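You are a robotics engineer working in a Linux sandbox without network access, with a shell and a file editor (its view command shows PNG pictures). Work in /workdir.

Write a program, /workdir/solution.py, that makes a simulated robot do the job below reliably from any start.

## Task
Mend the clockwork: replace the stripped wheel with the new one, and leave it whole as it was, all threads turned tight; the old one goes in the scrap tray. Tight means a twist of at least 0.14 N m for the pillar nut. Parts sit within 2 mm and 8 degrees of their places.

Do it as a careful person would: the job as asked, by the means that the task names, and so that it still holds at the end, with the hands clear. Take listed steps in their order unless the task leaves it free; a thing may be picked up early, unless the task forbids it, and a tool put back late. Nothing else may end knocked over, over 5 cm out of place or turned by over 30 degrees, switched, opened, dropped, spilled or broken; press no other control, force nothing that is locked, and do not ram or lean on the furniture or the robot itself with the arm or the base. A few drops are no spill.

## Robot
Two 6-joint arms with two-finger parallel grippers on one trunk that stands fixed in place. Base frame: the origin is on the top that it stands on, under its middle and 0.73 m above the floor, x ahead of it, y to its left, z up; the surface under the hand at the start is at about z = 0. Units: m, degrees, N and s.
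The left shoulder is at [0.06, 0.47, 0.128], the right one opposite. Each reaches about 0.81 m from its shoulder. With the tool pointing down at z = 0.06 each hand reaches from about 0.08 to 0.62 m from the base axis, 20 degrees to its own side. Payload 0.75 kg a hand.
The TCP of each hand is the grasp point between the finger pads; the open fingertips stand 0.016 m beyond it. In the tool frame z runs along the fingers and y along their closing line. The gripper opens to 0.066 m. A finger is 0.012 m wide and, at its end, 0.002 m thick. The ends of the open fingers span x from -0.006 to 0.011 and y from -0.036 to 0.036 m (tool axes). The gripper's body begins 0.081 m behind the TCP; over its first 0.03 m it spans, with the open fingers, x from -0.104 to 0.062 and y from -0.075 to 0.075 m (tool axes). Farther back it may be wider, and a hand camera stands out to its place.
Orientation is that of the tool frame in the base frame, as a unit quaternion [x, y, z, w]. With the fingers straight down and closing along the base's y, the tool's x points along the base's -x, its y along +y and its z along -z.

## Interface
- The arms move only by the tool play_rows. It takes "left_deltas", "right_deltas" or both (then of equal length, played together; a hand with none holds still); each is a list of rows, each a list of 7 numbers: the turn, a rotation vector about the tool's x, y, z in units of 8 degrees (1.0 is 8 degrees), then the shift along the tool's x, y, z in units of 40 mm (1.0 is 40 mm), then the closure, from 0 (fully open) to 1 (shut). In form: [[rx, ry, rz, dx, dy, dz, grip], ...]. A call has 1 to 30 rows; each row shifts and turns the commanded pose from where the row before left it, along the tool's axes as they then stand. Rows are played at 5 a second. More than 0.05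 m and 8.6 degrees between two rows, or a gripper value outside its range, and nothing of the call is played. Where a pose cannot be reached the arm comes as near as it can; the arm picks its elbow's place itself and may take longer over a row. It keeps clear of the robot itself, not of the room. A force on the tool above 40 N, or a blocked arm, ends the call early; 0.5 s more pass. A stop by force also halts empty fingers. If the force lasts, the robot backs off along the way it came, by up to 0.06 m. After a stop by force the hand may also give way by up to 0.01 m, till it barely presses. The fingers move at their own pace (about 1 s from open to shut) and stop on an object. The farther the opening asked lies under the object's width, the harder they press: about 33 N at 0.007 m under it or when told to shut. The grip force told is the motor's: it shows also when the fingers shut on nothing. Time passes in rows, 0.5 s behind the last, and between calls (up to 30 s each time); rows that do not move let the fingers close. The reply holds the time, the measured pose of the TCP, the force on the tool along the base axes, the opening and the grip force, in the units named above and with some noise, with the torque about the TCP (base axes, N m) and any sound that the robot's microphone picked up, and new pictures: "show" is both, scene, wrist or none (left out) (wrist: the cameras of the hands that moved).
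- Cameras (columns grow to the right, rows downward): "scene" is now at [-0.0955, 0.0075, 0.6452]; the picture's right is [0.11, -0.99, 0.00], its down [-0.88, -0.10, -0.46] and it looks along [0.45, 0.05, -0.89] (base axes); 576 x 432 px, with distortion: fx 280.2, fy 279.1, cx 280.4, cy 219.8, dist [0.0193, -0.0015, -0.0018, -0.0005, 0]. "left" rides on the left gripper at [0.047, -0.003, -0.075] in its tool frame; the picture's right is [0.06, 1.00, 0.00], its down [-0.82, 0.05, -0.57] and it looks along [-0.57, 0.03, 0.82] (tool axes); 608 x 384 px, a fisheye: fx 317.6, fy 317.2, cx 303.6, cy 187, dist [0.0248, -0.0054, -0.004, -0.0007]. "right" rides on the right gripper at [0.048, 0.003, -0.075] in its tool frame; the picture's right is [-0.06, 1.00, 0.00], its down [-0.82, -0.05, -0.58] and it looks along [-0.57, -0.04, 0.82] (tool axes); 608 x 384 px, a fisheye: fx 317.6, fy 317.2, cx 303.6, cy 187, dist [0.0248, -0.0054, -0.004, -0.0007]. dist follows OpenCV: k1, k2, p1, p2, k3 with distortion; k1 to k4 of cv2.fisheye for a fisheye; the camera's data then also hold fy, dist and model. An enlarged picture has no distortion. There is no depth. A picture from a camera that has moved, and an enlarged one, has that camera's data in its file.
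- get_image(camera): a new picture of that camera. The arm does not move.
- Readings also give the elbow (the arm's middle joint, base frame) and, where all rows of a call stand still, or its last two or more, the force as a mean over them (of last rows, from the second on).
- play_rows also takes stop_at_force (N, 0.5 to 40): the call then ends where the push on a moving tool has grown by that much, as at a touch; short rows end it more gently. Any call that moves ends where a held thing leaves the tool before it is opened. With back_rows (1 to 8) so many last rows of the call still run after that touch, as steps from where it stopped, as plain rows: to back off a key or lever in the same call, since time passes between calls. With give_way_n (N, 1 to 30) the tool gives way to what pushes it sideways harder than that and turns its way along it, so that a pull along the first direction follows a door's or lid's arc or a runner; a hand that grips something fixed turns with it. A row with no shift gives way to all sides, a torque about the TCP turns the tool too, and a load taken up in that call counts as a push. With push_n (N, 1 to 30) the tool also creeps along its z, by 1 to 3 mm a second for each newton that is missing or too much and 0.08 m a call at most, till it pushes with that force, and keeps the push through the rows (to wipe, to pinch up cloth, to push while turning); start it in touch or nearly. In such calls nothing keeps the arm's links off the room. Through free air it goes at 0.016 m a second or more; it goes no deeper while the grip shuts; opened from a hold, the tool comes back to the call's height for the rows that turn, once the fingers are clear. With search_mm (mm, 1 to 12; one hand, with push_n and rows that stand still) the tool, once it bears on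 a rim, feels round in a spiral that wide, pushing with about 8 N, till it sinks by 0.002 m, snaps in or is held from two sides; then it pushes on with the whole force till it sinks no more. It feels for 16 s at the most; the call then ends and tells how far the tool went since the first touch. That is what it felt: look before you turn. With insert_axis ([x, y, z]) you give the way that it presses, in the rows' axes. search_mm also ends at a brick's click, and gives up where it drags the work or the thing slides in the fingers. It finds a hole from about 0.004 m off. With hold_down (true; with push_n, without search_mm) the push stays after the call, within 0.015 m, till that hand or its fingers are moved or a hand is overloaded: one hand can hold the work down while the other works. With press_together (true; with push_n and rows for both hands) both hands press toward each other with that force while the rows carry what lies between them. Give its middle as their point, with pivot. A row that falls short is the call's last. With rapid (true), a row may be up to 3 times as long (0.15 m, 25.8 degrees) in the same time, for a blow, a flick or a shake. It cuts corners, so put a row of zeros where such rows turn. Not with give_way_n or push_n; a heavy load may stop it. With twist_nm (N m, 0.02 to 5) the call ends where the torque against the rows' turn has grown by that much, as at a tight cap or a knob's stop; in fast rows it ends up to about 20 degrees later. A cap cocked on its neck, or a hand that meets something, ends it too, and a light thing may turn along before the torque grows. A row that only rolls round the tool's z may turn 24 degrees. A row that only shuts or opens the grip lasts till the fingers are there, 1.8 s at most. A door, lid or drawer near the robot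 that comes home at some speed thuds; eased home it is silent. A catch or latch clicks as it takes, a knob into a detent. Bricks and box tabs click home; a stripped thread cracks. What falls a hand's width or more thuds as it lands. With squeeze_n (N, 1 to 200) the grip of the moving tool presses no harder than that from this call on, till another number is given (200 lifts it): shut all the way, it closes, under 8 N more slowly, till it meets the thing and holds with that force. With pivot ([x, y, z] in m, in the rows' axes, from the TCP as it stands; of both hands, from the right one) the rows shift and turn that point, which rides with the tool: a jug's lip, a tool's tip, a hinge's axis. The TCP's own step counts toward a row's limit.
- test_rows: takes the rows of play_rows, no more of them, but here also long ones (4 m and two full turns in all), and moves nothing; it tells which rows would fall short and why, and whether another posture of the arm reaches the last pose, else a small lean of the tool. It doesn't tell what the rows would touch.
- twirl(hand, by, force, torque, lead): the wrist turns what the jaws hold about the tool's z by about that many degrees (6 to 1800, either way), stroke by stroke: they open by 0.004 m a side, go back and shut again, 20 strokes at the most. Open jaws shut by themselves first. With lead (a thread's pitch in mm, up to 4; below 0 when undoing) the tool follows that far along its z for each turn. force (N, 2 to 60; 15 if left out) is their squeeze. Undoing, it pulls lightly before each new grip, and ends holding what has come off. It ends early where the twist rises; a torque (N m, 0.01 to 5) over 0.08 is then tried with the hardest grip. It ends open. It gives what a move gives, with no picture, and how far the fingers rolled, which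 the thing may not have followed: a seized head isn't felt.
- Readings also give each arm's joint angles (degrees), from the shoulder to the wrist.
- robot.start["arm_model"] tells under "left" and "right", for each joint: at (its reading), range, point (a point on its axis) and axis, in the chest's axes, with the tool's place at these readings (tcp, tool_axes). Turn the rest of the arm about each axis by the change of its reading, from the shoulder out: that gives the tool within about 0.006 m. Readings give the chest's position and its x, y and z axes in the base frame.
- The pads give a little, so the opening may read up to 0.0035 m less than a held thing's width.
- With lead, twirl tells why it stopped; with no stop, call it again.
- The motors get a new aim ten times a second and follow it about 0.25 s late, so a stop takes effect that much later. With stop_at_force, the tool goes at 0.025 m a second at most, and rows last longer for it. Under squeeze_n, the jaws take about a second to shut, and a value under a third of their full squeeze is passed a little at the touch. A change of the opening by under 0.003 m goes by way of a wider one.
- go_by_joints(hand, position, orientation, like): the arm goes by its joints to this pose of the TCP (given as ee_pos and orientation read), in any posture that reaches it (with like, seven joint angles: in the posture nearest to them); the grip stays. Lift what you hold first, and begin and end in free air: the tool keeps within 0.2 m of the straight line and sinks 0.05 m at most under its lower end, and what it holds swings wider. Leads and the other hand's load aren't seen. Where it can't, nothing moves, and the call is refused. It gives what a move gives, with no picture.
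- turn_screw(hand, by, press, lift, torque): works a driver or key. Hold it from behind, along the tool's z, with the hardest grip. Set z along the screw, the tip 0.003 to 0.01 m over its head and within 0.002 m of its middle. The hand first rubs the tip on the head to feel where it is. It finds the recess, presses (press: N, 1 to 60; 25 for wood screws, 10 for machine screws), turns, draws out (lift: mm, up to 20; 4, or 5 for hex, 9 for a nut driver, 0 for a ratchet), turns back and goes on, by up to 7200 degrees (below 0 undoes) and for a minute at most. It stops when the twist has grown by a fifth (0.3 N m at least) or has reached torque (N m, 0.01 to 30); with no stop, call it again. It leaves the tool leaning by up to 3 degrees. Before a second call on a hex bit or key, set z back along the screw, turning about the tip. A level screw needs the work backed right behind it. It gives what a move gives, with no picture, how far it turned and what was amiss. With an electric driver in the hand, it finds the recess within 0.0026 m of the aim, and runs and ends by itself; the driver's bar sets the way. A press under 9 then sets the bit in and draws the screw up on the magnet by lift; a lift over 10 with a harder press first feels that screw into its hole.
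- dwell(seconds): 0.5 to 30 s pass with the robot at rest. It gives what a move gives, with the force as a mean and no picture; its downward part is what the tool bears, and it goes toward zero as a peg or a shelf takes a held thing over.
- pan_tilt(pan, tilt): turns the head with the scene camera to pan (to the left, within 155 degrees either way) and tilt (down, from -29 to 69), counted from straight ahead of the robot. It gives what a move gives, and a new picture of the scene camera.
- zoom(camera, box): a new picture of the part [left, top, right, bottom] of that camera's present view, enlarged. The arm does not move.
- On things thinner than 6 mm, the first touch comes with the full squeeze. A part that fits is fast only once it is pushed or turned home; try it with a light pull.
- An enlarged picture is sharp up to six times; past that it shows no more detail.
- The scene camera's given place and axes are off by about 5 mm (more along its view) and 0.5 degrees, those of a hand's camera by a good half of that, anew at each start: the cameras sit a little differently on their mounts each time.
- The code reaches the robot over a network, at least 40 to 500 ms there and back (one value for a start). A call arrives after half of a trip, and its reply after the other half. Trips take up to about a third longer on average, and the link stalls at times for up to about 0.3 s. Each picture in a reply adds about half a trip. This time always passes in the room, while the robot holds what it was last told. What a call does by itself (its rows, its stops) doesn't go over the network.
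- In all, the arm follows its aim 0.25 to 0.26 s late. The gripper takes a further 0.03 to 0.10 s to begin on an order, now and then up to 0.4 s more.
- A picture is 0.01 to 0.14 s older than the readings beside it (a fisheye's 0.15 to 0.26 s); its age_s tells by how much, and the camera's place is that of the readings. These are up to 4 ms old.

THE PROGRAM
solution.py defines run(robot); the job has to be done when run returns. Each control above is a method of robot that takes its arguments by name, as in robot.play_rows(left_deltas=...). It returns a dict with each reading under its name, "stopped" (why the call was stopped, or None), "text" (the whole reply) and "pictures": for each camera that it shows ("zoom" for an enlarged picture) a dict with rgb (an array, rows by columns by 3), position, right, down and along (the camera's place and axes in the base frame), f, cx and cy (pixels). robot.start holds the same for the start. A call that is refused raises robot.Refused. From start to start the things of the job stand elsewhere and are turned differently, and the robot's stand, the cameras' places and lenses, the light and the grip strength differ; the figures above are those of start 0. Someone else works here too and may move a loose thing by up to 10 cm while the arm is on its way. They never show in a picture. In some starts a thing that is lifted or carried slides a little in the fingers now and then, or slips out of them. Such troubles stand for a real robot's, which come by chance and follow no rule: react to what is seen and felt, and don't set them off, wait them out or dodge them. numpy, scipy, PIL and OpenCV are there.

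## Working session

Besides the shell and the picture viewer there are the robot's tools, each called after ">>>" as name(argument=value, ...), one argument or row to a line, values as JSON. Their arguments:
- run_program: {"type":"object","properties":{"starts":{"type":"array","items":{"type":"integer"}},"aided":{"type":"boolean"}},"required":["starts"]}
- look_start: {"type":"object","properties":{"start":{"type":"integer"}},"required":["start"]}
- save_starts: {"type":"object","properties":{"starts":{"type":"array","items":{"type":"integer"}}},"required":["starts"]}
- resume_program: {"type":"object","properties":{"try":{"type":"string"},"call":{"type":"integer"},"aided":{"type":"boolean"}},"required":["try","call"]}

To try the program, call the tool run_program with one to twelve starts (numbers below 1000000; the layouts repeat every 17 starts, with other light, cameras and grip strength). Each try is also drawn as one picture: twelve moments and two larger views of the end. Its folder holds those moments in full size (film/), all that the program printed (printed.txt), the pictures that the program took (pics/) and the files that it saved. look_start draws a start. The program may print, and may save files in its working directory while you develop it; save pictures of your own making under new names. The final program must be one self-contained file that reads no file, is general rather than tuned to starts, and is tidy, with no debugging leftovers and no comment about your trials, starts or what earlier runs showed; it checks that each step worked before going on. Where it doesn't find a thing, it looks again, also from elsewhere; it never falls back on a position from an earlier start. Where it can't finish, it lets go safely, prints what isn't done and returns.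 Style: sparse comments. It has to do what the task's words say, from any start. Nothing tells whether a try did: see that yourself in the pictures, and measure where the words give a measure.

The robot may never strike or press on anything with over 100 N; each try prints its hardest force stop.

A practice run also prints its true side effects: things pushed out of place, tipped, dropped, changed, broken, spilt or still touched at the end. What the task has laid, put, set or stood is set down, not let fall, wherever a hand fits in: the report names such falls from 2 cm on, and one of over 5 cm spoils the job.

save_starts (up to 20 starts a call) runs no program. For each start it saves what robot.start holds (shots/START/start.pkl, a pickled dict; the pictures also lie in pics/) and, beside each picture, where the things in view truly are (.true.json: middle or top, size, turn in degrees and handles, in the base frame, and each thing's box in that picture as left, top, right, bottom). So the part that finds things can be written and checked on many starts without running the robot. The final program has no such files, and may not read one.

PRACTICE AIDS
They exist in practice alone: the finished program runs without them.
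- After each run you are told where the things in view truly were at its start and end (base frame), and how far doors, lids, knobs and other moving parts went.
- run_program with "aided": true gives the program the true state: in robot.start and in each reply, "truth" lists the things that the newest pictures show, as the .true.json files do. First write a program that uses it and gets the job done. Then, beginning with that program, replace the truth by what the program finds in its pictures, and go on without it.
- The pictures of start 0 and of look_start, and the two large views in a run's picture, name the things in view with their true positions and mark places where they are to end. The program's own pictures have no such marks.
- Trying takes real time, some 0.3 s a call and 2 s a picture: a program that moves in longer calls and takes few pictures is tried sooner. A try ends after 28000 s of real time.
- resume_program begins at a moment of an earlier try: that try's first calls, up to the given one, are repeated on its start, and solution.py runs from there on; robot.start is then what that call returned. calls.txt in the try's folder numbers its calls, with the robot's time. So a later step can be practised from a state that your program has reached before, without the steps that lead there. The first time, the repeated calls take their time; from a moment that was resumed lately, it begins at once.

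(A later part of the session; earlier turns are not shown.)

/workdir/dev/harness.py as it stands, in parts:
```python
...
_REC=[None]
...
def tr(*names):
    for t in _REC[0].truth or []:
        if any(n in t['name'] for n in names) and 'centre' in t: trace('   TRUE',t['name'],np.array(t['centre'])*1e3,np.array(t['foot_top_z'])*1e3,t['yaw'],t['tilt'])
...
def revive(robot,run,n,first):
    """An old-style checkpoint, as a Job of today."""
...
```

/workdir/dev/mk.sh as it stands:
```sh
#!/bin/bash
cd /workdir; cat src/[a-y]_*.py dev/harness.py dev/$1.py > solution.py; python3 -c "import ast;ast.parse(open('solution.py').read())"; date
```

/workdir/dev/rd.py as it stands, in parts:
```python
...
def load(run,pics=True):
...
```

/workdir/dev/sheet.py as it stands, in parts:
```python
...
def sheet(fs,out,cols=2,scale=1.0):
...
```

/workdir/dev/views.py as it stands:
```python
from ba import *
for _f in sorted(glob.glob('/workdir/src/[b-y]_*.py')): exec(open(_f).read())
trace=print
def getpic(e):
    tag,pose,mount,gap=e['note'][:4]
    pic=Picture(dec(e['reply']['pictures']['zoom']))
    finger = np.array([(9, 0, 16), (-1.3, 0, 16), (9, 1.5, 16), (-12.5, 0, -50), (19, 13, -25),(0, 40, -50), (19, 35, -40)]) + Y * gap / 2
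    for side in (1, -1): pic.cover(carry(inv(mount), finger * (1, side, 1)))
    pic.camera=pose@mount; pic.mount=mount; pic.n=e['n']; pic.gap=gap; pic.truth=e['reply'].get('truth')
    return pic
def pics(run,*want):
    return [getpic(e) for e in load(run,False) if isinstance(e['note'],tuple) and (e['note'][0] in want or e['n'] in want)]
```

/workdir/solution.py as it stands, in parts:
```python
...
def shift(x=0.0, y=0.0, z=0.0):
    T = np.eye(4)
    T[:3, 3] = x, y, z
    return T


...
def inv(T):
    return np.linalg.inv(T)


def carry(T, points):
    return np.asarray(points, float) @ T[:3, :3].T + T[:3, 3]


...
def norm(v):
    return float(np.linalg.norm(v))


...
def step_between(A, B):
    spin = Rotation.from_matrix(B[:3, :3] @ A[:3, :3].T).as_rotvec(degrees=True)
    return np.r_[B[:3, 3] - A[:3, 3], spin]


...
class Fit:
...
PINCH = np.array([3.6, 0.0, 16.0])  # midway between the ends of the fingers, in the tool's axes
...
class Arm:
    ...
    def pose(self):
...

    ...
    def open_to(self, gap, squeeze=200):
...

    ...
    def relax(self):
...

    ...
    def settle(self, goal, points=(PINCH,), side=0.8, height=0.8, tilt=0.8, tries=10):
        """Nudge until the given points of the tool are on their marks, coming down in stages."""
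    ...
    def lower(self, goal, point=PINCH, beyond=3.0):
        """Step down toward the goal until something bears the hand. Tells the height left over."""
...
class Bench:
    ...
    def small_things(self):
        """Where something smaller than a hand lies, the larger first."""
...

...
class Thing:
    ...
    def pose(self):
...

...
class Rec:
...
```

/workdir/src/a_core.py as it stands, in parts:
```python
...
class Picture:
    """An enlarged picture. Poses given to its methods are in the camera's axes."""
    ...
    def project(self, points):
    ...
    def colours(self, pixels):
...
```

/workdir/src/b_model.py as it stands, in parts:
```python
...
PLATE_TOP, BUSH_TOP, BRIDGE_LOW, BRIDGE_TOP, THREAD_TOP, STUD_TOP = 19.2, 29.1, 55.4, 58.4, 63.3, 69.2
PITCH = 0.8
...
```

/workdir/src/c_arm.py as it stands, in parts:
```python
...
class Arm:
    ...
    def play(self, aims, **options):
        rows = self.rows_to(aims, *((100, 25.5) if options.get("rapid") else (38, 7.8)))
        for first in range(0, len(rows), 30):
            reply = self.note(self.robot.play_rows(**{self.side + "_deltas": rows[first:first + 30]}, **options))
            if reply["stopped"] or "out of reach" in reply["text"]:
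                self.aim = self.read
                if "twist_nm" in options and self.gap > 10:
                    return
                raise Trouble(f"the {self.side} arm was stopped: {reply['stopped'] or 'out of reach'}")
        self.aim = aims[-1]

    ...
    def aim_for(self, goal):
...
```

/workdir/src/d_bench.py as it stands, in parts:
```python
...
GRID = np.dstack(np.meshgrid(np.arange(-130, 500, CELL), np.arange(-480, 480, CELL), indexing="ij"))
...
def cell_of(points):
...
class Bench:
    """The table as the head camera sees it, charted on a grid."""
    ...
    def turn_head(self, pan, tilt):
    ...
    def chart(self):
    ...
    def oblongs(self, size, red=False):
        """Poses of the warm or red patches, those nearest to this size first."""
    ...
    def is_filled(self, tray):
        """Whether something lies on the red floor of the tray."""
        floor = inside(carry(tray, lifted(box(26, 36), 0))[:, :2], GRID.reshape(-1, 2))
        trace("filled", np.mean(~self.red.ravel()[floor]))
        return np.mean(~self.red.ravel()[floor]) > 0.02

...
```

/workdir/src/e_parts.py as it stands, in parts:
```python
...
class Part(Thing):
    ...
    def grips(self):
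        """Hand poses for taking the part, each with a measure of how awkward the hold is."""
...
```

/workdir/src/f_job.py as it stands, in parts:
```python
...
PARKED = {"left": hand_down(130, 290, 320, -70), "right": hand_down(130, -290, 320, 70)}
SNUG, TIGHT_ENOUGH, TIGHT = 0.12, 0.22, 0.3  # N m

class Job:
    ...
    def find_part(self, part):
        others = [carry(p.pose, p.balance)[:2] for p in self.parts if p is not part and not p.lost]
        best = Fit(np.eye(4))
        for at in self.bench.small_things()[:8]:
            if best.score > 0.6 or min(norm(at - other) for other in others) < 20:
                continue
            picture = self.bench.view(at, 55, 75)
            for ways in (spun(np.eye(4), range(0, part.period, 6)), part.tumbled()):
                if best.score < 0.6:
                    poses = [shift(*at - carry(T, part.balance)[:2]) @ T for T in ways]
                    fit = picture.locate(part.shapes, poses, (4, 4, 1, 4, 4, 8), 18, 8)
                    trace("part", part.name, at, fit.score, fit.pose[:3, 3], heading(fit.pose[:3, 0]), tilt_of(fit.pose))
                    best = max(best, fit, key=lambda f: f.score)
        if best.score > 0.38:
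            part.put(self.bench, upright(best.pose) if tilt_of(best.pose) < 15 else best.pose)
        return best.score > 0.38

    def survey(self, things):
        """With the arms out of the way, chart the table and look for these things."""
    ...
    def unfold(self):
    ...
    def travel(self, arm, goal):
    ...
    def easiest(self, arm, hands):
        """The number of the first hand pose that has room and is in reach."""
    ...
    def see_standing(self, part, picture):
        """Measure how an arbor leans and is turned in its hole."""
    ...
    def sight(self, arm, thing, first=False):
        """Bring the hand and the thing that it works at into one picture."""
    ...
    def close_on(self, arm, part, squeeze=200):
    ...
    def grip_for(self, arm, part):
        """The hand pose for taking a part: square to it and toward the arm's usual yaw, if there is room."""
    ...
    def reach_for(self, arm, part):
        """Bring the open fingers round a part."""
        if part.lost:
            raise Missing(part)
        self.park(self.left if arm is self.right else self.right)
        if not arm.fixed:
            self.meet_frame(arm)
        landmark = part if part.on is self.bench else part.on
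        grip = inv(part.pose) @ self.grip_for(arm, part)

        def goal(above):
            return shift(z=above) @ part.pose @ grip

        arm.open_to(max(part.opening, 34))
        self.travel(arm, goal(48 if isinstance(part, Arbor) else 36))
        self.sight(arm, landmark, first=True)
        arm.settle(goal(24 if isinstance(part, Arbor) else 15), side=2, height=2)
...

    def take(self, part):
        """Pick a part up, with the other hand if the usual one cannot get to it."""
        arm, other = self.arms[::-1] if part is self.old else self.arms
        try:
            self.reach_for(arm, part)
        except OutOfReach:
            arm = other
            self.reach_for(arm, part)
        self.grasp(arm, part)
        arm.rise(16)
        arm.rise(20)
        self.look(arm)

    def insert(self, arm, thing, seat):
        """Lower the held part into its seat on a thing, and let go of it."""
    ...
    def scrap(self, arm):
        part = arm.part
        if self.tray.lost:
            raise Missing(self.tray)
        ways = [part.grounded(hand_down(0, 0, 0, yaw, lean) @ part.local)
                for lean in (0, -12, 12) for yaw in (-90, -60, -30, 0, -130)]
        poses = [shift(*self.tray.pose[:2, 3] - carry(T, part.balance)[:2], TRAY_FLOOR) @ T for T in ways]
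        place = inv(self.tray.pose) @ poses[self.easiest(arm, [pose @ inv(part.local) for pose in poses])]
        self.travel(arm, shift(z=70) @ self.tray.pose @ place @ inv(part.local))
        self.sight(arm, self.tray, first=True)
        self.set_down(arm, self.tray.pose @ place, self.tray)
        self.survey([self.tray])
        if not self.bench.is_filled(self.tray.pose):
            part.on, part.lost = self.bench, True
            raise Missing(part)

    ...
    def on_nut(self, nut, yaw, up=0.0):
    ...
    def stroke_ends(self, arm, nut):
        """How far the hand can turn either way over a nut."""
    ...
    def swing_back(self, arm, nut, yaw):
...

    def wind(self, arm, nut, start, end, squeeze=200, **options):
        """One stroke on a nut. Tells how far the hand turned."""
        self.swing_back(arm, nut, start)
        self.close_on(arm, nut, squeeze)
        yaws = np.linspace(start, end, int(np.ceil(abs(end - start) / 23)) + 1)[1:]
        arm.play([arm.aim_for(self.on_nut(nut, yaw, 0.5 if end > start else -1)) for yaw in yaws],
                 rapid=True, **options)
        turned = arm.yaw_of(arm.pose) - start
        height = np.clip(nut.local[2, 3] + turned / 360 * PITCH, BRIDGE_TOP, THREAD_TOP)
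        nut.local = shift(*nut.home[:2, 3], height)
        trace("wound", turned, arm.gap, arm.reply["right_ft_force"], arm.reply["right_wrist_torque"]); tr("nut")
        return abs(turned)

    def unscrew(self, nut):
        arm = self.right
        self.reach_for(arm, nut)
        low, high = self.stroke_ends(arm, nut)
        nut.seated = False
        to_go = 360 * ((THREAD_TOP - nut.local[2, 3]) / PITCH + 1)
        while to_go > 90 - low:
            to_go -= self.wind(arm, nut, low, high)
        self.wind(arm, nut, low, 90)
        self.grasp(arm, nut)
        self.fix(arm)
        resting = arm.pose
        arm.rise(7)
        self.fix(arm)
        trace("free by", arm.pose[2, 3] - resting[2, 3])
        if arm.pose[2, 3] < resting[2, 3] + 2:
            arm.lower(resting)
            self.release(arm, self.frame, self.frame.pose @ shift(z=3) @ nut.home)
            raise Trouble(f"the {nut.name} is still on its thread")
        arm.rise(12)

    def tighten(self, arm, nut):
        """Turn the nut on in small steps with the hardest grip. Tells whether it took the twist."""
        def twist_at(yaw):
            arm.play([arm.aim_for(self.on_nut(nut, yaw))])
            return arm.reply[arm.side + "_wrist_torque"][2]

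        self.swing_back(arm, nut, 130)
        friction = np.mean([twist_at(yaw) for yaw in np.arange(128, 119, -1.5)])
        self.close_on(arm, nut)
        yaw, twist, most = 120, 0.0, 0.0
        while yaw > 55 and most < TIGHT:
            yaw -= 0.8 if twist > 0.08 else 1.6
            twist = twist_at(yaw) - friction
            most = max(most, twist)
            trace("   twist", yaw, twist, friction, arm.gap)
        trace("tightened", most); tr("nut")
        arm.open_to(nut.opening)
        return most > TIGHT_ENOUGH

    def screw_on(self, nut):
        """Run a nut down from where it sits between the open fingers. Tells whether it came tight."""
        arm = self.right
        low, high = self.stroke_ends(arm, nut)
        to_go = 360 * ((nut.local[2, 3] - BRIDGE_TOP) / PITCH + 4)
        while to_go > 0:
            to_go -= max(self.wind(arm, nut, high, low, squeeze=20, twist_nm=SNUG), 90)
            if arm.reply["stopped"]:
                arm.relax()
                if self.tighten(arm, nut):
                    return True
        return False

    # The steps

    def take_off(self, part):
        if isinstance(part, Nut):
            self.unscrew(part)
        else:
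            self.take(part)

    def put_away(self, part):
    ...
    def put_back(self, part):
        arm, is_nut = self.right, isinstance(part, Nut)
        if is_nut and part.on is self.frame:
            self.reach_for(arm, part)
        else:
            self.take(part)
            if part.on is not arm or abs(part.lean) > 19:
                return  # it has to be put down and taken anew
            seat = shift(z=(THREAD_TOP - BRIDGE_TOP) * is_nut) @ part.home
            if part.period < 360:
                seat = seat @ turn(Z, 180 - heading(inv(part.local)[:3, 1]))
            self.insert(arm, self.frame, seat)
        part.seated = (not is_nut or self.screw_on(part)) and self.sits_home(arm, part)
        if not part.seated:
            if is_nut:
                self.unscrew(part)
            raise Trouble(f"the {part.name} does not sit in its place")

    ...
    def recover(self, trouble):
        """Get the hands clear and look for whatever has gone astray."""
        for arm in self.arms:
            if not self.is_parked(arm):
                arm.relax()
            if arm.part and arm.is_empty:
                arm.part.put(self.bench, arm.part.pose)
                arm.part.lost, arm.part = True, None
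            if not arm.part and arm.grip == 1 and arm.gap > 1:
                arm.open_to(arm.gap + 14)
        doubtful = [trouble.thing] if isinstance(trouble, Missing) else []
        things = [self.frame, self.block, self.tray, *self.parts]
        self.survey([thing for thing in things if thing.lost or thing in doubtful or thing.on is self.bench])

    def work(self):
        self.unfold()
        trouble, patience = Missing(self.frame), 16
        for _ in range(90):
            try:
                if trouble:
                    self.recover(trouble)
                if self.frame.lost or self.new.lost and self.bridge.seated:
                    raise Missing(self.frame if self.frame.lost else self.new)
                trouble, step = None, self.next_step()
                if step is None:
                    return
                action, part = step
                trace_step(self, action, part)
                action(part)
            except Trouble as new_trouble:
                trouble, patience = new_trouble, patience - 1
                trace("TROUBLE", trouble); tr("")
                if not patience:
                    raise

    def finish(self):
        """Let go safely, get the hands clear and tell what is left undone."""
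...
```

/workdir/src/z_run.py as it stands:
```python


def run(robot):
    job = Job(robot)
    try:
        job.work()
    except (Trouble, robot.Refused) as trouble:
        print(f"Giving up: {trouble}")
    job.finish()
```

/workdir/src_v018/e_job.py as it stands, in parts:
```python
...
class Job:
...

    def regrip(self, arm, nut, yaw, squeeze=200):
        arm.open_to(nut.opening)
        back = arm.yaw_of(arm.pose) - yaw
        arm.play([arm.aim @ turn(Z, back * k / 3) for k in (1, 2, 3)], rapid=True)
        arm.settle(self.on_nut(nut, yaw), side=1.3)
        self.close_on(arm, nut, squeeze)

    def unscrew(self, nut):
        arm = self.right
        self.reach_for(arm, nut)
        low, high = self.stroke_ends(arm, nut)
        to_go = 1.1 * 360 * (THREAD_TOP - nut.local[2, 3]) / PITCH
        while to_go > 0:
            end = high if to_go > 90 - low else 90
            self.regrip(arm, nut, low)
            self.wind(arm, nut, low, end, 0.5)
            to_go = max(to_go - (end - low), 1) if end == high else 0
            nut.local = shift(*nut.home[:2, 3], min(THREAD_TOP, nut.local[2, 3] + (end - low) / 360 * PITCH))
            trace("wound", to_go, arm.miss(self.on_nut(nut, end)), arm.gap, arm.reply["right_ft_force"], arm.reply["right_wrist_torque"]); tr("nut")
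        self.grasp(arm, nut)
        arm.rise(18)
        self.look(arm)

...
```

```bash
cd /workdir && python3 - <<'EOF'
p='/workdir/src/f_job.py'; s=open(p).read()
a=s.index("        grip = inv(part.pose) @ self.grip_for(arm, part)"); b=s.index("    def take(self, part):")
s=s[:a]+'''        height = 48 if isinstance(part, Arbor) else 36

        def followed(hand):
            return min((other for _, other in part.grips()), key=lambda other: norm(step_between(hand, other)[3:]))

        hand = self.grip_for(arm, part)
        arm.open_to(max(part.opening, 34))
        self.travel(arm, shift(z=height) @ hand)
        self.sight(arm, landmark, first=True)
        arm.settle(shift(z=height - 22) @ followed(hand), side=2, height=2)
        picture = self.sight(arm, landmark)
        hand = followed(hand)
        if isinstance(part, Arbor) and landmark is not part:
            self.see_standing(part, picture)
            hand = shift(*carry(part.pose, part.hold) - carry(hand, PINCH)) @ hand
        arm.open_to(part.opening)
        if part is self.bridge and part.on is self.bench:
            arm.settle(shift(z=7) @ hand, side=1.0, height=1.5, tilt=0.5)
            arm.lower(hand)
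            arm.relax()
        else:
            arm.settle(hand, side=0.9)

'''+s[b:]
s=s.replace('''            self.insert(arm, self.frame, seat)
''','''            self.easiest(arm, [self.frame.pose @ seat @ inv(part.local)])
            self.insert(arm, self.frame, seat)
''')
s=s.replace(" or thing in doubtful or thing.on is self.bench])"," or thing in doubtful])")
s=s.replace("self.survey([self.tray])","self.survey([])")
s=s.replace('''        best = Fit(np.eye(4))
        for at in self.bench.small_things()[:8]:
''','''        best, places = Fit(np.eye(4)), self.bench.small_things()[:10]
        if part is not self.new:
            places.sort(key=lambda at: norm(at - part.pose[:2, 3]))
        for at in places:
''')
s=s.replace('''        self.unfold()
        trouble, patience''','''        trouble, patience''')
open(p,'w').write(s)
p='/workdir/src/z_run.py'; s=open(p).read()
s=s.replace("        job.work()","        job.unfold()\n        job.work()")
open(p,'w').write(s)
EOF
sed -i 's/\[a-y\]/[a-z]/' dev/mk.sh
cat > dev/e13.py <<'EOF'
def run(robot):
    robot,j=revive(robot,18,654,'017_start0')
    j.nuts[0].seated=False
    j.survey([]); j.bench.is_filled(j.tray.pose)
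    j.work()
    j.finish()
EOF
cat > dev/e20.py <<'EOF'
_run=run
def run(robot):
    _run(Rec(robot))
EOF
dev/mk.sh e13; python3 -m pyflakes solution.py 2>&1 | head
```

```text
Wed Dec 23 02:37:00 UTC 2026
python3.13: No module named pyflakes
```

>>> resume_program(
  try="018_start0",
  call=654,
  aided=true,
)

```text
start 0: the program ran to its end; ended at 1374 s after 264 calls; force stops 0; side effects: none; picture: runs/020_start0/film.png
truly, at the start (base frame, m): new wheel middle [0.069, -0.167, 0.021], turned 124.0 degrees; fourth wheel middle [0.18, -0.056, 0.04], turned -90.0 degrees; escape wheel middle [0.172, -0.074, 0.04], turned -90.0 degrees; blue anchor middle [0.173, -0.089, 0.04], turned -90.0 degrees; train bridge middle [0.163, -0.074, 0.057], turned -90.0 degrees; pillar nut middle [0.145, -0.037, 0.063], turned -90.0 degrees; pillar nut middle [0.179, -0.111, 0.063], turned -90.0 degrees; stripped wheel middle [0.171, -0.035, 0.04], turned -90.0 degrees; scrap tray top [0.112, 0.3, 0.004], turned -78.0 degrees; brass frame middle [0.171, -0.035, 0.043], turned -90.0 degrees; leaflet middle [0.322, 0.302, 0.133], turned -88.0 degrees; arbor block middle [0.184, -0.324, 0.009], turned -68.0 degrees; bridge rest middle [0.103, 0.173, 0.007], turned -64.0 degrees; scrap tray middle [0.112, 0.3, 0.011], turned -78.0 degrees
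truly, at the end (base frame, m): new wheel middle [0.171, -0.035, 0.04], turned 91.0 degrees; fourth wheel middle [0.18, -0.056, 0.04], turned -90.0 degrees; escape wheel middle [0.171, -0.074, 0.04], turned -90.0 degrees; blue anchor middle [0.173, -0.089, 0.04], turned -92.0 degrees; train bridge middle [0.163, -0.074, 0.057], turned -90.0 degrees; pillar nut middle [0.145, -0.037, 0.063], turned 161.0 degrees; pillar nut middle [0.179, -0.111, 0.063], turned 158.0 degrees; stripped wheel middle [0.112, 0.299, 0.025], turned -89.0 degrees; scrap tray top [0.112, 0.3, 0.004], turned -78.0 degrees; leaflet middle [0.322, 0.302, 0.133], turned -88.0 degrees; arbor block middle [0.185, -0.326, 0.009], turned -69.0 degrees; scrap tray middle [0.112, 0.3, 0.011], turned -78.0 degrees; bridge rest middle [0.103, 0.173, 0.007], turned -64.0 degrees; brass frame middle [0.171, -0.035, 0.043], turned -90.0 degrees
The clockwork is mended.
```

```bash
cd /workdir; grep -v "settle\|test_rows\|glide\|lower\|CHECKP\|closed\|\[0. 9.\]" runs/020_start0/trace.txt | sed 's/  */ /g; s/\[ /[/g' | awk '/twist /&&!/TEXT/{printf "%s ", $4; next} {print}' | grep -v "TRUE pillar nut .145.*161" | cut -c1-230
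```

```text
[657] filled 0.05
[660] oblong frame 0.66 [178.89 -34.75 -1.24] -0.18 0.36
[661] === STEP 0 put_back near nut
[662] easiest 0 [152.73 -32.87 81.8 ] 90.05 0.00 78.60
[665] fix 0.60 [0.42 -1.02 0.12 0.27 -0.08 0.12]
[668] fix 0.58 [-0.43 0.2 0.06 0.02 -0.08 -0.01]
[673] stroke ends [-86, 242]
[678] wound -327.56 19.00 [3.6, 6.0, 2.8] [-0.14, -0.01, 0.19]
[678] TRUE pillar nut [145. -37. 67.] [62. 72.] -135.00 0
[683] wound -327.39 17.90 [2.4, 9.7, 2.1] [-0.09, 0.07, 0.11]
[683] TRUE pillar nut [145. -37. 66.] [62. 71.] -106.00 0
[688] wound -327.63 17.90 [1.2, 6.0, 4.1] [-0.2, 0.07, 0.11]
[688] TRUE pillar nut [145. -37. 66.] [61. 70.] -63.00 0
[693] wound -327.79 17.90 [2.3, 5.1, 3.4] [-0.14, 0.12, 0.08]
[693] TRUE pillar nut [145. -37. 65.] [60. 69.] -18.00 0
[697] wound -327.95 17.90 [1.7, 2.8, 2.9] [0.08, 0.08, 0.13]
[697] TRUE pillar nut [145. -37. 64.] [60. 69.] 27.00 0
[701] wound -327.70 17.90 [1.7, 3.0, 1.4] [0.08, 0.09, 0.1]
[701] TRUE pillar nut [145. -37. 63.] [59. 68.] 72.00 0
[705] wound -327.29 17.90 [1.6, 6.4, -0.6] [-0.02, -0.07, 0.28]
[705] TRUE pillar nut [145. -37. 63.] [58. 67.] 162.00 0
[710] TEXT play_rows ['stopped in row 7 (right hand): the held thing left the tool; the commanded pose is now the measured one'] stopped in row 7 (right hand): the held thing left the tool; the commanded pose is now the measured o
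[710] TROUBLE the right arm was stopped: stopped in row 7 (right hand): the held thing left the tool; the commanded pose is now the measured one
[710] TRUE new wheel [171. -35. 40.] [19. 61.] 91.00 0
[710] TRUE fourth wheel [181. -56. 40.] [19. 61.] -90.00 1
[710] TRUE escape wheel [172. -74. 40.] [19. 61.] -90.00 1
[710] TRUE blue anchor [174. -89. 40.] [19. 61.] -92.00 0
[710] TRUE train bridge [163. -74. 57.] [55. 58.] -90.00 0
[710] TRUE pillar nut [145. -37. 63.] [58. 67.] 162.00 0
[710] TRUE stripped wheel [112. 299. 25.] [4. 45.] -89.00 0
[710] TRUE brass frame [171. -35. 43.] [16. 69.] -90.00 0
[710] TRUE bridge rest [103. 173. 7.] [0. 14.] -64.00 0
[710] TRUE leaflet [322. 302. 133.] [0. 265.] -88.00 0
[710] TRUE scrap tray [112. 300. 11.] [0. 22.] -78.00 0
[710] TRUE arbor block [185. -326. 9.] [0. 18.] -69.00 0
[714] === STEP 1 put_back near nut
[715] easiest 0 [152.75 -32.87 76.9 ] 89.82 0.00 73.70
[718] fix 0.62 [-0.43 -0.03 -0.25 -0.07 -0.17 -0.31]
[722] fix 0.60 [-0.19 -0.38 -0.14 0.01 0.06 0.17]
[731] stroke ends [-86, 242]
[736] TEXT play_rows ['stopped in row 6 (right hand): the held thing left the tool; the commanded pose is now the measured one'] stopped in row 6 (right hand): the held thing left the tool; the commanded pose is now the measured o
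[736] TROUBLE the right arm was stopped: stopped in row 6 (right hand): the held thing left the tool; the commanded pose is now the measured one
[736] TRUE new wheel [171. -35. 40.] [19. 61.] 91.00 0
[736] TRUE fourth wheel [181. -56. 40.] [19. 61.] -90.00 1
[736] TRUE escape wheel [172. -74. 40.] [19. 61.] -90.00 1
[736] TRUE blue anchor [174. -89. 40.] [19. 61.] -92.00 1
[736] TRUE train bridge [163. -75. 57.] [55. 58.] -90.00 0
[736] TRUE pillar nut [145. -37. 63.] [58. 67.] 162.00 0
[736] TRUE stripped wheel [112. 299. 25.] [4. 45.] -89.00 0
[736] TRUE brass frame [171. -35. 43.] [16. 69.] -90.00 0
[736] TRUE bridge rest [103. 173. 7.] [0. 14.] -64.00 0
[736] TRUE leaflet [322. 302. 133.] [0. 265.] -88.00 0
[736] TRUE arbor block [185. -326. 9.] [0. 18.] -69.00 0
[736] TRUE scrap tray [112. 300. 11.] [0. 22.] -78.00 0
[740] === STEP 2 put_back near nut
[741] easiest 0 [152.75 -32.87 76.9 ] 89.82 0.00 73.70
[744] fix 0.58 [-0.04 0.46 0.29 0.06 0.05 0.07]
[748] fix 0.57 [0.01 0.01 0.3 0.08 -0.06 0.03]
[755] stroke ends [-86, 242]
[761] TEXT play_rows ['stopped in row 4 (right hand): the torque grew by the amount asked; the commanded pose is now the measured one'] stopped in row 4 (right hand): the torque grew by the amount asked; the commanded pose is now 
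[761] wound -61.57 18.10 [-0.6, -0.7, 1.1] [0.07, -0.02, -0.19]
[761] TRUE pillar nut [145. -37. 63.] [58. 67.] 162.00 0
0.24 0.18 0.24 0.18 0.24 0.18 0.25 0.14 0.11 0.20 0.12 0.15 0.16 0.13 0.08 0.06 0.08 0.09 0.08 -0.01 0.01 -0.03 -0.05 0.01 0.10 0.17 0.18 0.23 0.24 0.31 [804] tightened 0.31
[804] TRUE pillar nut [145. -37. 63.] [58. 67.] 160.00 0
[808] fix 0.60 [0.24 -0.72 -0.35 -0.09 0.05 0.24]
[808] see near nut 0.57 [0.04 0.01 0.16 0.01 -0.01 0.02] [152.77 -36.46 58.56] 0.02 -0.16
[808] off [0.04 0.01 0.16] 0.02 0.02
[808] === STEP 3 put_back far nut
[809] easiest 4 [219.71 -186.76 18.39] 114.02 1.23 23.18
[812] see far nut 0.63 [-0.3 -0.39 0.91 0.08 0.02 2.84] [220.48 -190.5 0.79] 1.24 2.86
[816] see far nut 0.61 [-0.2 -0.02 -0.41 -0.01 -0.04 -0.03] [220.28 -190.52 0.38] 1.20 2.83
[829] held far nut 0.48 [-0.51 -0.13 -0.41 -0. -0.47 -0.16] 0.50 [-0.57 -0.15 -0.57 0.07 -1.22 0.02] 18.60
[830] easiest 0 [186.53 -108.02 81.04] 89.82 0.27 78.13
[832] held far nut 0.61 [0.05 0.01 -0.12 -0. -0.22 0.49] 0.61 [-0.72 0. 0.5 -0.01 -2.9 -1.48] 18.60
[832] fix 0.57 [1.04 -0.13 -0.27 0.21 0.23 -0.09]
[837] held far nut 0.60 [0.01 0. -0.11 -0.01 -0.24 0.65] 0.62 [-1.46 -0.01 1.46 -0.06 -4.35 -1.25] 18.60
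[837] fix 0.57 [-0.09 0.2 -0.47 0.1 0.2 -0. ]
[851] inserted far nut -0.80
[851] TRUE pillar nut [145. -37. 63.] [58. 67.] 160.00 0
[851] TRUE pillar nut [179. -111. 68.] [63. 72.] 173.00 0
[855] stroke ends [-94, 234]
[860] wound -327.32 17.90 [1.1, 5.9, 2.5] [-0.11, 0.16, 0.08]
[860] TRUE pillar nut [179. -111. 67.] [62. 71.] -159.00 0
[865] wound -327.64 17.90 [0.7, 1.8, 5.3] [-0.25, 0.17, 0.1]
[865] TRUE pillar nut [179. -111. 66.] [62. 71.] -116.00 0
[873] wound -327.31 17.90 [2.8, 4.9, 4.9] [-0.17, 0.06, 0.12]
[873] TRUE pillar nut [179. -111. 66.] [61. 70.] -71.00 0
[878] wound -327.30 17.90 [0.9, 1.6, 4.7] [-0.04, -0.01, 0.17]
[878] TRUE pillar nut [179. -111. 65.] [60. 69.] -26.00 0
[884] wound -327.79 17.90 [1.6, 2.2, 4.7] [-0.17, 0.26, 0.09]
[884] TRUE pillar nut [179. -111. 64.] [60. 69.] 19.00 0
[891] wound -327.30 17.90 [2.4, 3.0, 4.7] [-0.25, -0.02, 0.16]
[891] TRUE pillar nut [179. -111. 63.] [59. 68.] 64.00 0
[896] TEXT play_rows ['stopped in row 14 (right hand): the torque grew by the amount asked; the commanded pose is now the measured one'] stopped in row 14 (right hand): the torque grew by the amount asked; the commanded pose is no
[896] wound -275.29 18.10 [0.3, 0.1, -0.1] [0.01, 0.07, -0.37]
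[896] TRUE pillar nut [179. -111. 63.] [58. 67.] 160.00 0
0.26 0.30 [910] tightened 0.30
[910] TRUE pillar nut [179. -111. 63.] [58. 67.] 158.00 0
[914] fix 0.60 [0.1 -0.15 0.16 -0.09 -0.06 -0.2 ]
[914] see far nut 0.53 [-0.14 0.37 -0.75 0.26 0.2 0.02] [186.52 -110.56 57.65] 0.33 -0.15
[914] off [-0.14 0.37 -0.75] 0.33 0.02
[914] === STEP 4 set_anchor anchor
[917] fix 0.60 [-0.68 0.93 0.68 -0.23 -0.71 0.08]
[917] see anchor 0.59 [0.11 -0.01 0.08 -0.17 0.2 -1.28] [181.77 -92.82 19.28] 0.26 -1.46
[917] TRUE blue anchor [173. -89. 40.] [19. 61.] -92.00 1
```

```bash
cd /workdir && python3 - <<'EOF'
p='/workdir/src/f_job.py'; s=open(p).read()
a=s.index("    def wind(self, arm, nut, start, end, squeeze"); b=s.index("    def unscrew(self, nut):")
s=s[:a]+'''    def regrip(self, arm, nut, yaw, squeeze=200):
        self.swing_back(arm, nut, yaw)
        self.close_on(arm, nut, squeeze)

    def roll(self, arm, nut, start, end):
        """Turn the hand about a nut. Tells the clockwise torque that the wrist is left with."""
        yaws = np.linspace(start, end, int(np.ceil(abs(end - start) / 23)) + 1)[1:]
        arm.play([arm.aim_for(self.on_nut(nut, yaw, 0.5 if end > start else -1)) for yaw in yaws], rapid=True)
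        return arm.reply[arm.side + "_wrist_torque"][2]

    def wind(self, arm, nut, start, end):
        twist = self.roll(arm, nut, start, end)
        height = np.clip(nut.local[2, 3] + (end - start) / 360 * PITCH, BRIDGE_TOP, THREAD_TOP)
        nut.local = shift(*nut.home[:2, 3], height)
        trace("wound", end - start, arm.gap, twist, arm.reply["right_ft_force"], [(t["yaw"], t["foot_top_z"][0]) for t in _REC[0].truth or [] if "nut" in t["name"]])
        return twist

'''+s[b:]
s=s.replace('''            to_go -= self.wind(arm, nut, low, high)
        self.wind(arm, nut, low, 90)
''','''            self.regrip(arm, nut, low)
            self.wind(arm, nut, low, high)
            to_go -= high - low
        self.regrip(arm, nut, low)
        self.wind(arm, nut, low, 90)
''')
a=s.index("    def tighten(self"); b=s.index("    # The steps")
s=s[:a]+'''    def tighten(self, arm, nut):
        """Turn the nut on in small steps with the hardest grip. Tells whether it took the twist."""
        self.swing_back(arm, nut, 132)
        friction = np.mean([self.roll(arm, nut, yaw + 1.5, yaw) for yaw in np.arange(129, 119, -1.5)])
        self.close_on(arm, nut)
        yaw, twists = 120, [0.0]
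        while yaw > 55 and twists[-1] < TIGHT:
            step = 0.8 if twists[-1] > 0.08 else 1.6
            twists.append(self.roll(arm, nut, yaw, yaw - step) - friction)
            yaw -= step
        trace("tightened", friction, np.array(twists[-12:]), len(twists), max(twists)); tr("nut")
        arm.open_to(nut.opening)
        return max(twists) > TIGHT_ENOUGH

    def screw_on(self, nut):
        """Run a nut down with a light grip till the fingers slip on it, then tighten it."""
        arm = self.right
        low, high = self.stroke_ends(arm, nut)
        yaw, twists = low, []
        slack = 360 * (nut.local[2, 3] - BRIDGE_TOP) / PITCH - 110
        while slack > -1200:
            if yaw < low + 18:
                yaw = high
                self.regrip(arm, nut, yaw, squeeze=20)
            step, gap = min(max(slack, 18), yaw - low), arm.gap
            twists.append(self.wind(arm, nut, yaw, yaw - step))
            yaw, slack = yaw - step, slack - step
            if arm.gap > gap + 0.3 or twists[-1] > np.median(twists) + SNUG:
                if self.tighten(arm, nut):
                    return True
                yaw, slack = low, slack - 65
        return False

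'''+s[b:]
s=s.replace("SNUG, TIGHT_ENOUGH, TIGHT = 0.12,","SNUG, TIGHT_ENOUGH, TIGHT = 0.15,")
s=s.replace('''trace("TROUBLE", trouble); tr("")''','''trace("TROUBLE", trouble); tr("wheel", "anchor", "train", "nut", "block", "tray")''')
open(p,'w').write(s)
p='/workdir/src/c_arm.py'; s=open(p).read()
s=s.replace('''                if "twist_nm" in options and self.gap > 10:
                    return
''','')
open(p,'w').write(s)
EOF
cd dev; cat > t20.py <<'EOF'
from views import *
class R:
    def __init__(s,L): s.L=L
    def zoom(s,**k): return {'pictures':{'zoom':dec(s.L.pop(0)['reply']['pictures']['zoom'])}}
    def pan_tilt(s,**k): return {'pictures':{'scene':dec(s.L.pop(0)['reply']['pictures']['scene'])}}
ims=[]
for run in ['17:0','17:23','17:28','17:31','16:19','16:24','16:29','20:0']:
    L=load(run,False); k=[i for i,e in enumerate(L) if e['name']=='pan_tilt'][0]
    b=Bench(R(L[k:])); b.turn_head(0,0); b.chart()
    T=b.oblongs((83,103),True)[0]; b.is_filled(T)
    pic=Picture(dec(L[k+1]['reply']['pictures']['zoom']))
    rgb=pic.colours(pic.project(carry(inv(pic.camera), np.dstack([GRID, 0 * GRID[..., 0]]))))
    i,j=cell_of(T[:3,3]); sl=np.s_[i-32:i+32,j-36:j+36]
    red=np.log((rgb[..., 0] + 14) * (rgb[..., 2] + 14) / (rgb[..., 1] + 14) ** 2)
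    ims.append(np.vstack([rgb[sl].astype('uint8'),np.dstack([np.clip(red[sl]*200+100,0,255)]*3).astype('uint8')]))
sheet(ims,'../pics/a.png',8,2)
EOF
python3 t20.py
```

```text
filled 0.0
filled 0.0
filled 0.0
filled 0.0
filled 0.0
filled 0.0
filled 0.0
filled 0.06209850107066381
```

```bash
cd /workdir && sed -i 's/\[floor\]) > 0.02/[floor]) > 0.012/' src/d_bench.py && dev/mk.sh e20
```

```text
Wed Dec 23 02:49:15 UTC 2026
```

>>> run_program(
  starts=[31,28,35,36],
  aided=true,
)

```text
start 31: the program ran to its end; ended at 1339 s after 907 calls; force stops 0; side effects: none; picture: runs/021_start31/film.png
truly, at the start (base frame, m): new wheel middle [0.038, -0.196, 0.021], turned 18.0 degrees; fourth wheel middle [0.18, -0.106, 0.04], turned -90.0 degrees; escape wheel middle [0.172, -0.124, 0.04], turned -90.0 degrees; blue anchor middle [0.173, -0.139, 0.04], turned -90.0 degrees; train bridge middle [0.163, -0.124, 0.057], turned -90.0 degrees; pillar nut middle [0.145, -0.087, 0.063], turned -90.0 degrees; pillar nut middle [0.179, -0.161, 0.063], turned -90.0 degrees; stripped wheel middle [0.171, -0.085, 0.04], turned -90.0 degrees; scrap tray top [0.034, 0.123, 0.004], turned -115.0 degrees; brass frame middle [0.171, -0.085, 0.043], turned -90.0 degrees; leaflet middle [0.331, 0.202, 0.133], turned -88.0 degrees; bridge rest middle [0.18, 0.166, 0.007], turned -80.0 degrees; arbor block middle [0.176, -0.35, 0.009], turned -102.0 degrees; scrap tray middle [0.034, 0.123, 0.011], turned -115.0 degrees
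truly, at the end (base frame, m): new wheel middle [0.171, -0.085, 0.04], turned 0.0 degrees; fourth wheel middle [0.18, -0.106, 0.04], turned -90.0 degrees; escape wheel middle [0.171, -0.124, 0.04], turned -90.0 degrees; blue anchor middle [0.173, -0.139, 0.04], turned -89.0 degrees; train bridge middle [0.163, -0.124, 0.057], turned -90.0 degrees; pillar nut middle [0.145, -0.087, 0.063], turned 69.0 degrees; pillar nut middle [0.179, -0.161, 0.063], turned 78.0 degrees; stripped wheel middle [0.034, 0.122, 0.025], turned -61.0 degrees; scrap tray top [0.034, 0.123, 0.004], turned -115.0 degrees; arbor block middle [0.175, -0.352, 0.009], turned -102.0 degrees; leaflet middle [0.331, 0.202, 0.133], turned -88.0 degrees; bridge rest middle [0.18, 0.166, 0.007], turned -80.0 degrees; brass frame middle [0.171, -0.085, 0.043], turned -90.0 degrees; scrap tray middle [0.034, 0.123, 0.011], turned -115.0 degrees
The clockwork is mended.

start 28: the program ran to its end; ended at 955 s after 611 calls; force stops 0; side effects: none; picture: runs/021_start28/film.png
truly, at the start (base frame, m): new wheel middle [0.077, -0.252, 0.017], turned 92.0 degrees; fourth wheel middle [0.18, 0.044, 0.04], turned -90.0 degrees; escape wheel middle [0.172, 0.026, 0.04], turned -90.0 degrees; blue anchor middle [0.173, 0.011, 0.04], turned -90.0 degrees; train bridge middle [0.163, 0.026, 0.057], turned -90.0 degrees; pillar nut middle [0.145, 0.063, 0.063], turned -90.0 degrees; pillar nut middle [0.179, -0.011, 0.063], turned -90.0 degrees; stripped wheel middle [0.171, 0.065, 0.04], turned -90.0 degrees; scrap tray top [0.035, 0.285, 0.004], turned -119.0 degrees; leaflet middle [0.321, 0.396, 0.133], turned -90.0 degrees; brass frame middle [0.171, 0.065, 0.043],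 turned -90.0 degrees; bridge rest middle [0.166, 0.288, 0.007], turned -66.0 degrees; arbor block middle [0.11, -0.183, 0.009], turned -53.0 degrees; scrap tray middle [0.035, 0.285, 0.011], turned -119.0 degrees
truly, at the end (base frame, m): new wheel middle [0.077, -0.252, 0.017], turned 92.0 degrees; fourth wheel middle [0.181, 0.044, 0.04], turned -90.0 degrees; escape wheel middle [0.172, 0.026, 0.04], turned -90.0 degrees; blue anchor middle [0.173, 0.012, 0.04], turned -90.0 degrees; train bridge middle [0.163, 0.026, 0.057], turned -90.0 degrees; pillar nut middle [0.158, 0.067, 0.043], turned -30.0 degrees; pillar nut middle [0.206, -0.091, 0.005], turned 18.0 degrees; stripped wheel middle [0.171, 0.065, 0.04], turned -90.0 degrees; scrap tray top [0.035, 0.285, 0.004], turned -119.0 degrees; leaflet middle [0.321, 0.396, 0.133], turned -90.0 degrees; bridge rest middle [0.166, 0.288, 0.007], turned -66.0 degrees; scrap tray middle [0.035, 0.285, 0.011], turned -119.0 degrees; arbor block middle [0.11, -0.183, 0.009], turned -53.0 degrees; brass frame middle [0.171, 0.065, 0.043], turned -90.0 degrees
Giving up: the fingers missed the near nut
Not done: the new wheel is not fitted; the near nut is not fitted; the far nut is not fitted; the stripped wheel is not in the scrap tray

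start 35: the program ran to its end; ended at 1154 s after 837 calls; force stops 0; side effects: none; picture: runs/021_start35/film.png
truly, at the start (base frame, m): new wheel middle [0.042, -0.095, 0.021], turned 63.0 degrees; fourth wheel middle [0.18, -0.106, 0.04], turned -90.0 degrees; escape wheel middle [0.172, -0.124, 0.04], turned -90.0 degrees; blue anchor middle [0.173, -0.139, 0.04], turned -90.0 degrees; train bridge middle [0.163, -0.124, 0.057], turned -90.0 degrees; pillar nut middle [0.145, -0.087, 0.063], turned -90.0 degrees; pillar nut middle [0.179, -0.161, 0.063], turned -90.0 degrees; stripped wheel middle [0.171, -0.085, 0.04], turned -90.0 degrees; scrap tray top [0.041, 0.212, 0.004], turned -81.0 degrees; arbor block middle [0.189, -0.35, 0.009], turned -56.0 degrees; leaflet middle [0.336, 0.204, 0.133], turned -90.0 degrees; brass frame middle [0.171, -0.085, 0.043], turned -90.0 degrees
truly, at the end (base frame, m): new wheel middle [0.171, -0.085, 0.04], turned 90.0 degrees; fourth wheel middle [0.18, -0.106, 0.04], turned -90.0 degrees; escape wheel middle [0.171, -0.124, 0.04], turned -90.0 degrees; blue anchor middle [0.173, -0.138, 0.04], turned -90.0 degrees; train bridge middle [0.163, -0.124, 0.057], turned -91.0 degrees; pillar nut middle [0.145, -0.087, 0.063], turned 166.0 degrees; pillar nut middle [0.179, -0.161, 0.063], turned 158.0 degrees; stripped wheel middle [0.041, 0.213, 0.025], turned -90.0 degrees; scrap tray top [0.041, 0.212, 0.004], turned -81.0 degrees; arbor block middle [0.187, -0.351, 0.009], turned -55.0 degrees; leaflet middle [0.336, 0.204, 0.133], turned -90.0 degrees; scrap tray middle [0.041, 0.212, 0.011], turned -81.0 degrees; brass frame middle [0.171, -0.085, 0.043], turned -90.0 degrees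; bridge rest middle [0.185, 0.079, 0.007], turned -114.0 degrees
The clockwork is mended.

start 36: the program ran to its end; ended at 1986 s after 1212 calls; force stops 1, the hardest at 45 N; side effects: none; picture: runs/021_start36/film.png
truly, at the start (base frame, m): new wheel middle [0.075, -0.086, 0.021], turned -53.0 degrees; fourth wheel middle [0.18, -0.056, 0.04], turned -90.0 degrees; escape wheel middle [0.172, -0.074, 0.04], turned -90.0 degrees; blue anchor middle [0.173, -0.089, 0.04], turned -90.0 degrees; train bridge middle [0.163, -0.074, 0.057], turned -90.0 degrees; pillar nut middle [0.145, -0.037, 0.063], turned -90.0 degrees; pillar nut middle [0.179, -0.111, 0.063], turned -90.0 degrees; stripped wheel middle [0.171, -0.035, 0.04], turned -90.0 degrees; scrap tray top [0.036, 0.138, 0.004], turned -92.0 degrees; brass frame middle [0.171, -0.035, 0.043], turned -90.0 degrees; leaflet middle [0.308, 0.308, 0.133], turned -91.0 degrees; bridge rest middle [0.152, 0.232, 0.007], turned -120.0 degrees; scrap tray middle [0.036, 0.138, 0.011], turned -92.0 degrees; arbor block middle [0.116, -0.305, 0.009], turned -124.0 degrees
truly, at the end (base frame, m): new wheel middle [0.19, -0.035, 0.039], turned 2.0 degrees; fourth wheel middle [0.2, -0.056, 0.042], turned -87.0 degrees; escape wheel middle [0.193, -0.074, 0.04], turned -53.0 degrees; blue anchor middle [0.195, -0.089, 0.041], turned -84.0 degrees; train bridge middle [0.18, -0.075, 0.054], turned -87.0 degrees; pillar nut middle [0.159, -0.039, 0.055], turned 75.0 degrees; pillar nut middle [0.195, -0.111, 0.065], turned 76.0 degrees; stripped wheel middle [0.036, 0.138, 0.025], turned -89.0 degrees; scrap tray top [0.036, 0.138, 0.004], turned -92.0 degrees; leaflet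 middle [0.308, 0.308, 0.133], turned -91.0 degrees; arbor block middle [0.1, -0.216, 0.009], turned 174.0 degrees; bridge rest middle [0.152, 0.232, 0.007], turned -120.0 degrees; scrap tray middle [0.036, 0.138, 0.011], turned -92.0 degrees; brass frame middle [0.19, -0.035, 0.042], turned -87.0 degrees
The clockwork is mended.
```

```bash
cd /workdir; cat > dev/ov.sh <<'EOF'
#!/bin/bash
# ov.sh run start : steps and troubles in one paragraph
f=$(ls -d /workdir/runs/$(printf %03d $1)_start$2)/trace.txt
echo "== $2"; grep "=== STEP\|TROUBLE\|stopped in" $f | sed 's/=== STEP //; s/TEXT play_rows .*\] stopped/stopped/; s/; the commanded.*//; s/the \(right\|left\) arm was stopped.*//; s/take_off/off/; s/put_away/away/; s/put_back/back/; s/ wheel//; s/  */ /g' | cut -c1-${W:-110} | tr '\n' ';' | cut -c1-${WW:-2500}; echo
EOF
chmod +x dev/ov.sh; for s in 31 28 35 36; do dev/ov.sh 21 $s; done
```

```text
== 31
[14] 0 off far nut;[80] 1 away far nut;[96] 2 off near nut;[161] 3 away near nut;[178] 4 off bridge;[193] 5 away bridge;[210] 6 off anchor;[226] 7 away anchor;[255] 8 off escape;[271] 9 away escape;[294] 10 off fourth;[309] 11 away fourth;[331] 12 off stripped;[348] 13 away stripped;[402] TROUBLE the left hand cannot get there;[404] TROUBLE ;[408] 14 away stripped;[429] 15 back new;[479] 16 back fourth;[516] 17 back escape;[553] 18 back anchor;[589] 19 back bridge;[607] stopped in row 1 (right hand): the held thing left the tool;[607] TROUBLE ;[612] 20 back bridge;[656] 21 back near nut;[780] 22 back far nut;[903] 23 set_anchor anchor;

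== 28
[18] 0 off far nut;[87] 1 away far nut;[103] 2 off near nut;[185] TROUBLE the fingers missed the near nut;[189] 3 off near nut;[210] TROUBLE the fingers missed the near nut;[214] 4 off near nut;[241] TROUBLE the fingers missed the near nut;[245] 5 off near nut;[270] TROUBLE the fingers missed the near nut;[274] 6 off near nut;[297] TROUBLE the fingers missed the near nut;[301] 7 off near nut;[322] TROUBLE the fingers missed the near nut;[326] 8 off near nut;[350] TROUBLE the fingers missed the near nut;[354] 9 off near nut;[377] TROUBLE the fingers missed the near nut;[381] 10 off near nut;[407] TROUBLE the fingers missed the near nut;[411] 11 off near nut;[433] TROUBLE the fingers missed the near nut;[437] 12 off near nut;[466] TROUBLE the fingers missed the near nut;[470] 13 off near nut;[494] TROUBLE the fingers missed the near nut;[498] 14 off near nut;[519] TROUBLE the fingers missed the near nut;[523] 15 off near nut;[546] TROUBLE the fingers missed the near nut;[550] 16 off near nut;[577] TROUBLE the fingers missed the near nut;[581] 17 off near nut;[610] TROUBLE the fingers missed the near nut;

== 35
[14] 0 off far nut;[78] 1 away far nut;[94] 2 off near nut;[157] 3 away near nut;[173] 4 off bridge;[187] 5 away bridge;[202] 6 off anchor;[218] 7 away anchor;[239] 8 off escape;[254] 9 away escape;[279] 10 off fourth;[294] 11 away fourth;[316] 12 off stripped;[340] 13 away stripped;[363] 14 back new;[401] 15 back fourth;[447] 16 back escape;[486] 17 back anchor;[531] 18 back bridge;[581] 19 back near nut;[703] 20 back far nut;[833] 21 set_anchor anchor;

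== 36
[14] 0 off far nut;[78] 1 away far nut;[94] 2 off near nut;[162] 3 away near nut;[178] 4 off bridge;[194] 5 away bridge;[209] 6 off anchor;[227] 7 away anchor;[249] 8 off escape;[264] 9 away escape;[287] 10 off fourth;[304] 11 away fourth;[327] 12 off stripped;[353] 13 away stripped;[375] 14 back new;[415] 15 back fourth;[450] 16 back escape;[487] 17 back anchor;[526] 18 back bridge;[568] 19 back near nut;[691] 20 back far nut;[709] stopped in row 5 (right hand): the force on the tool passed its limit at 45 N (the readings are from aft;[709] TROUBLE ;[713] 21 back far nut;[734] TROUBLE the fingers missed the far nut;[738] 22 back far nut;[889] TROUBLE the far nut is still on its thread;[893] 23 back far nut;[1027] 24 set_anchor anchor;[1047] stopped in row 1 (right hand): the held thing left the tool;[1047] TROUBLE ;[1051] 25 set_anchor anchor;[1145] TROUBLE the anchor stands askew;[1149] 26 set_anchor anchor;
```

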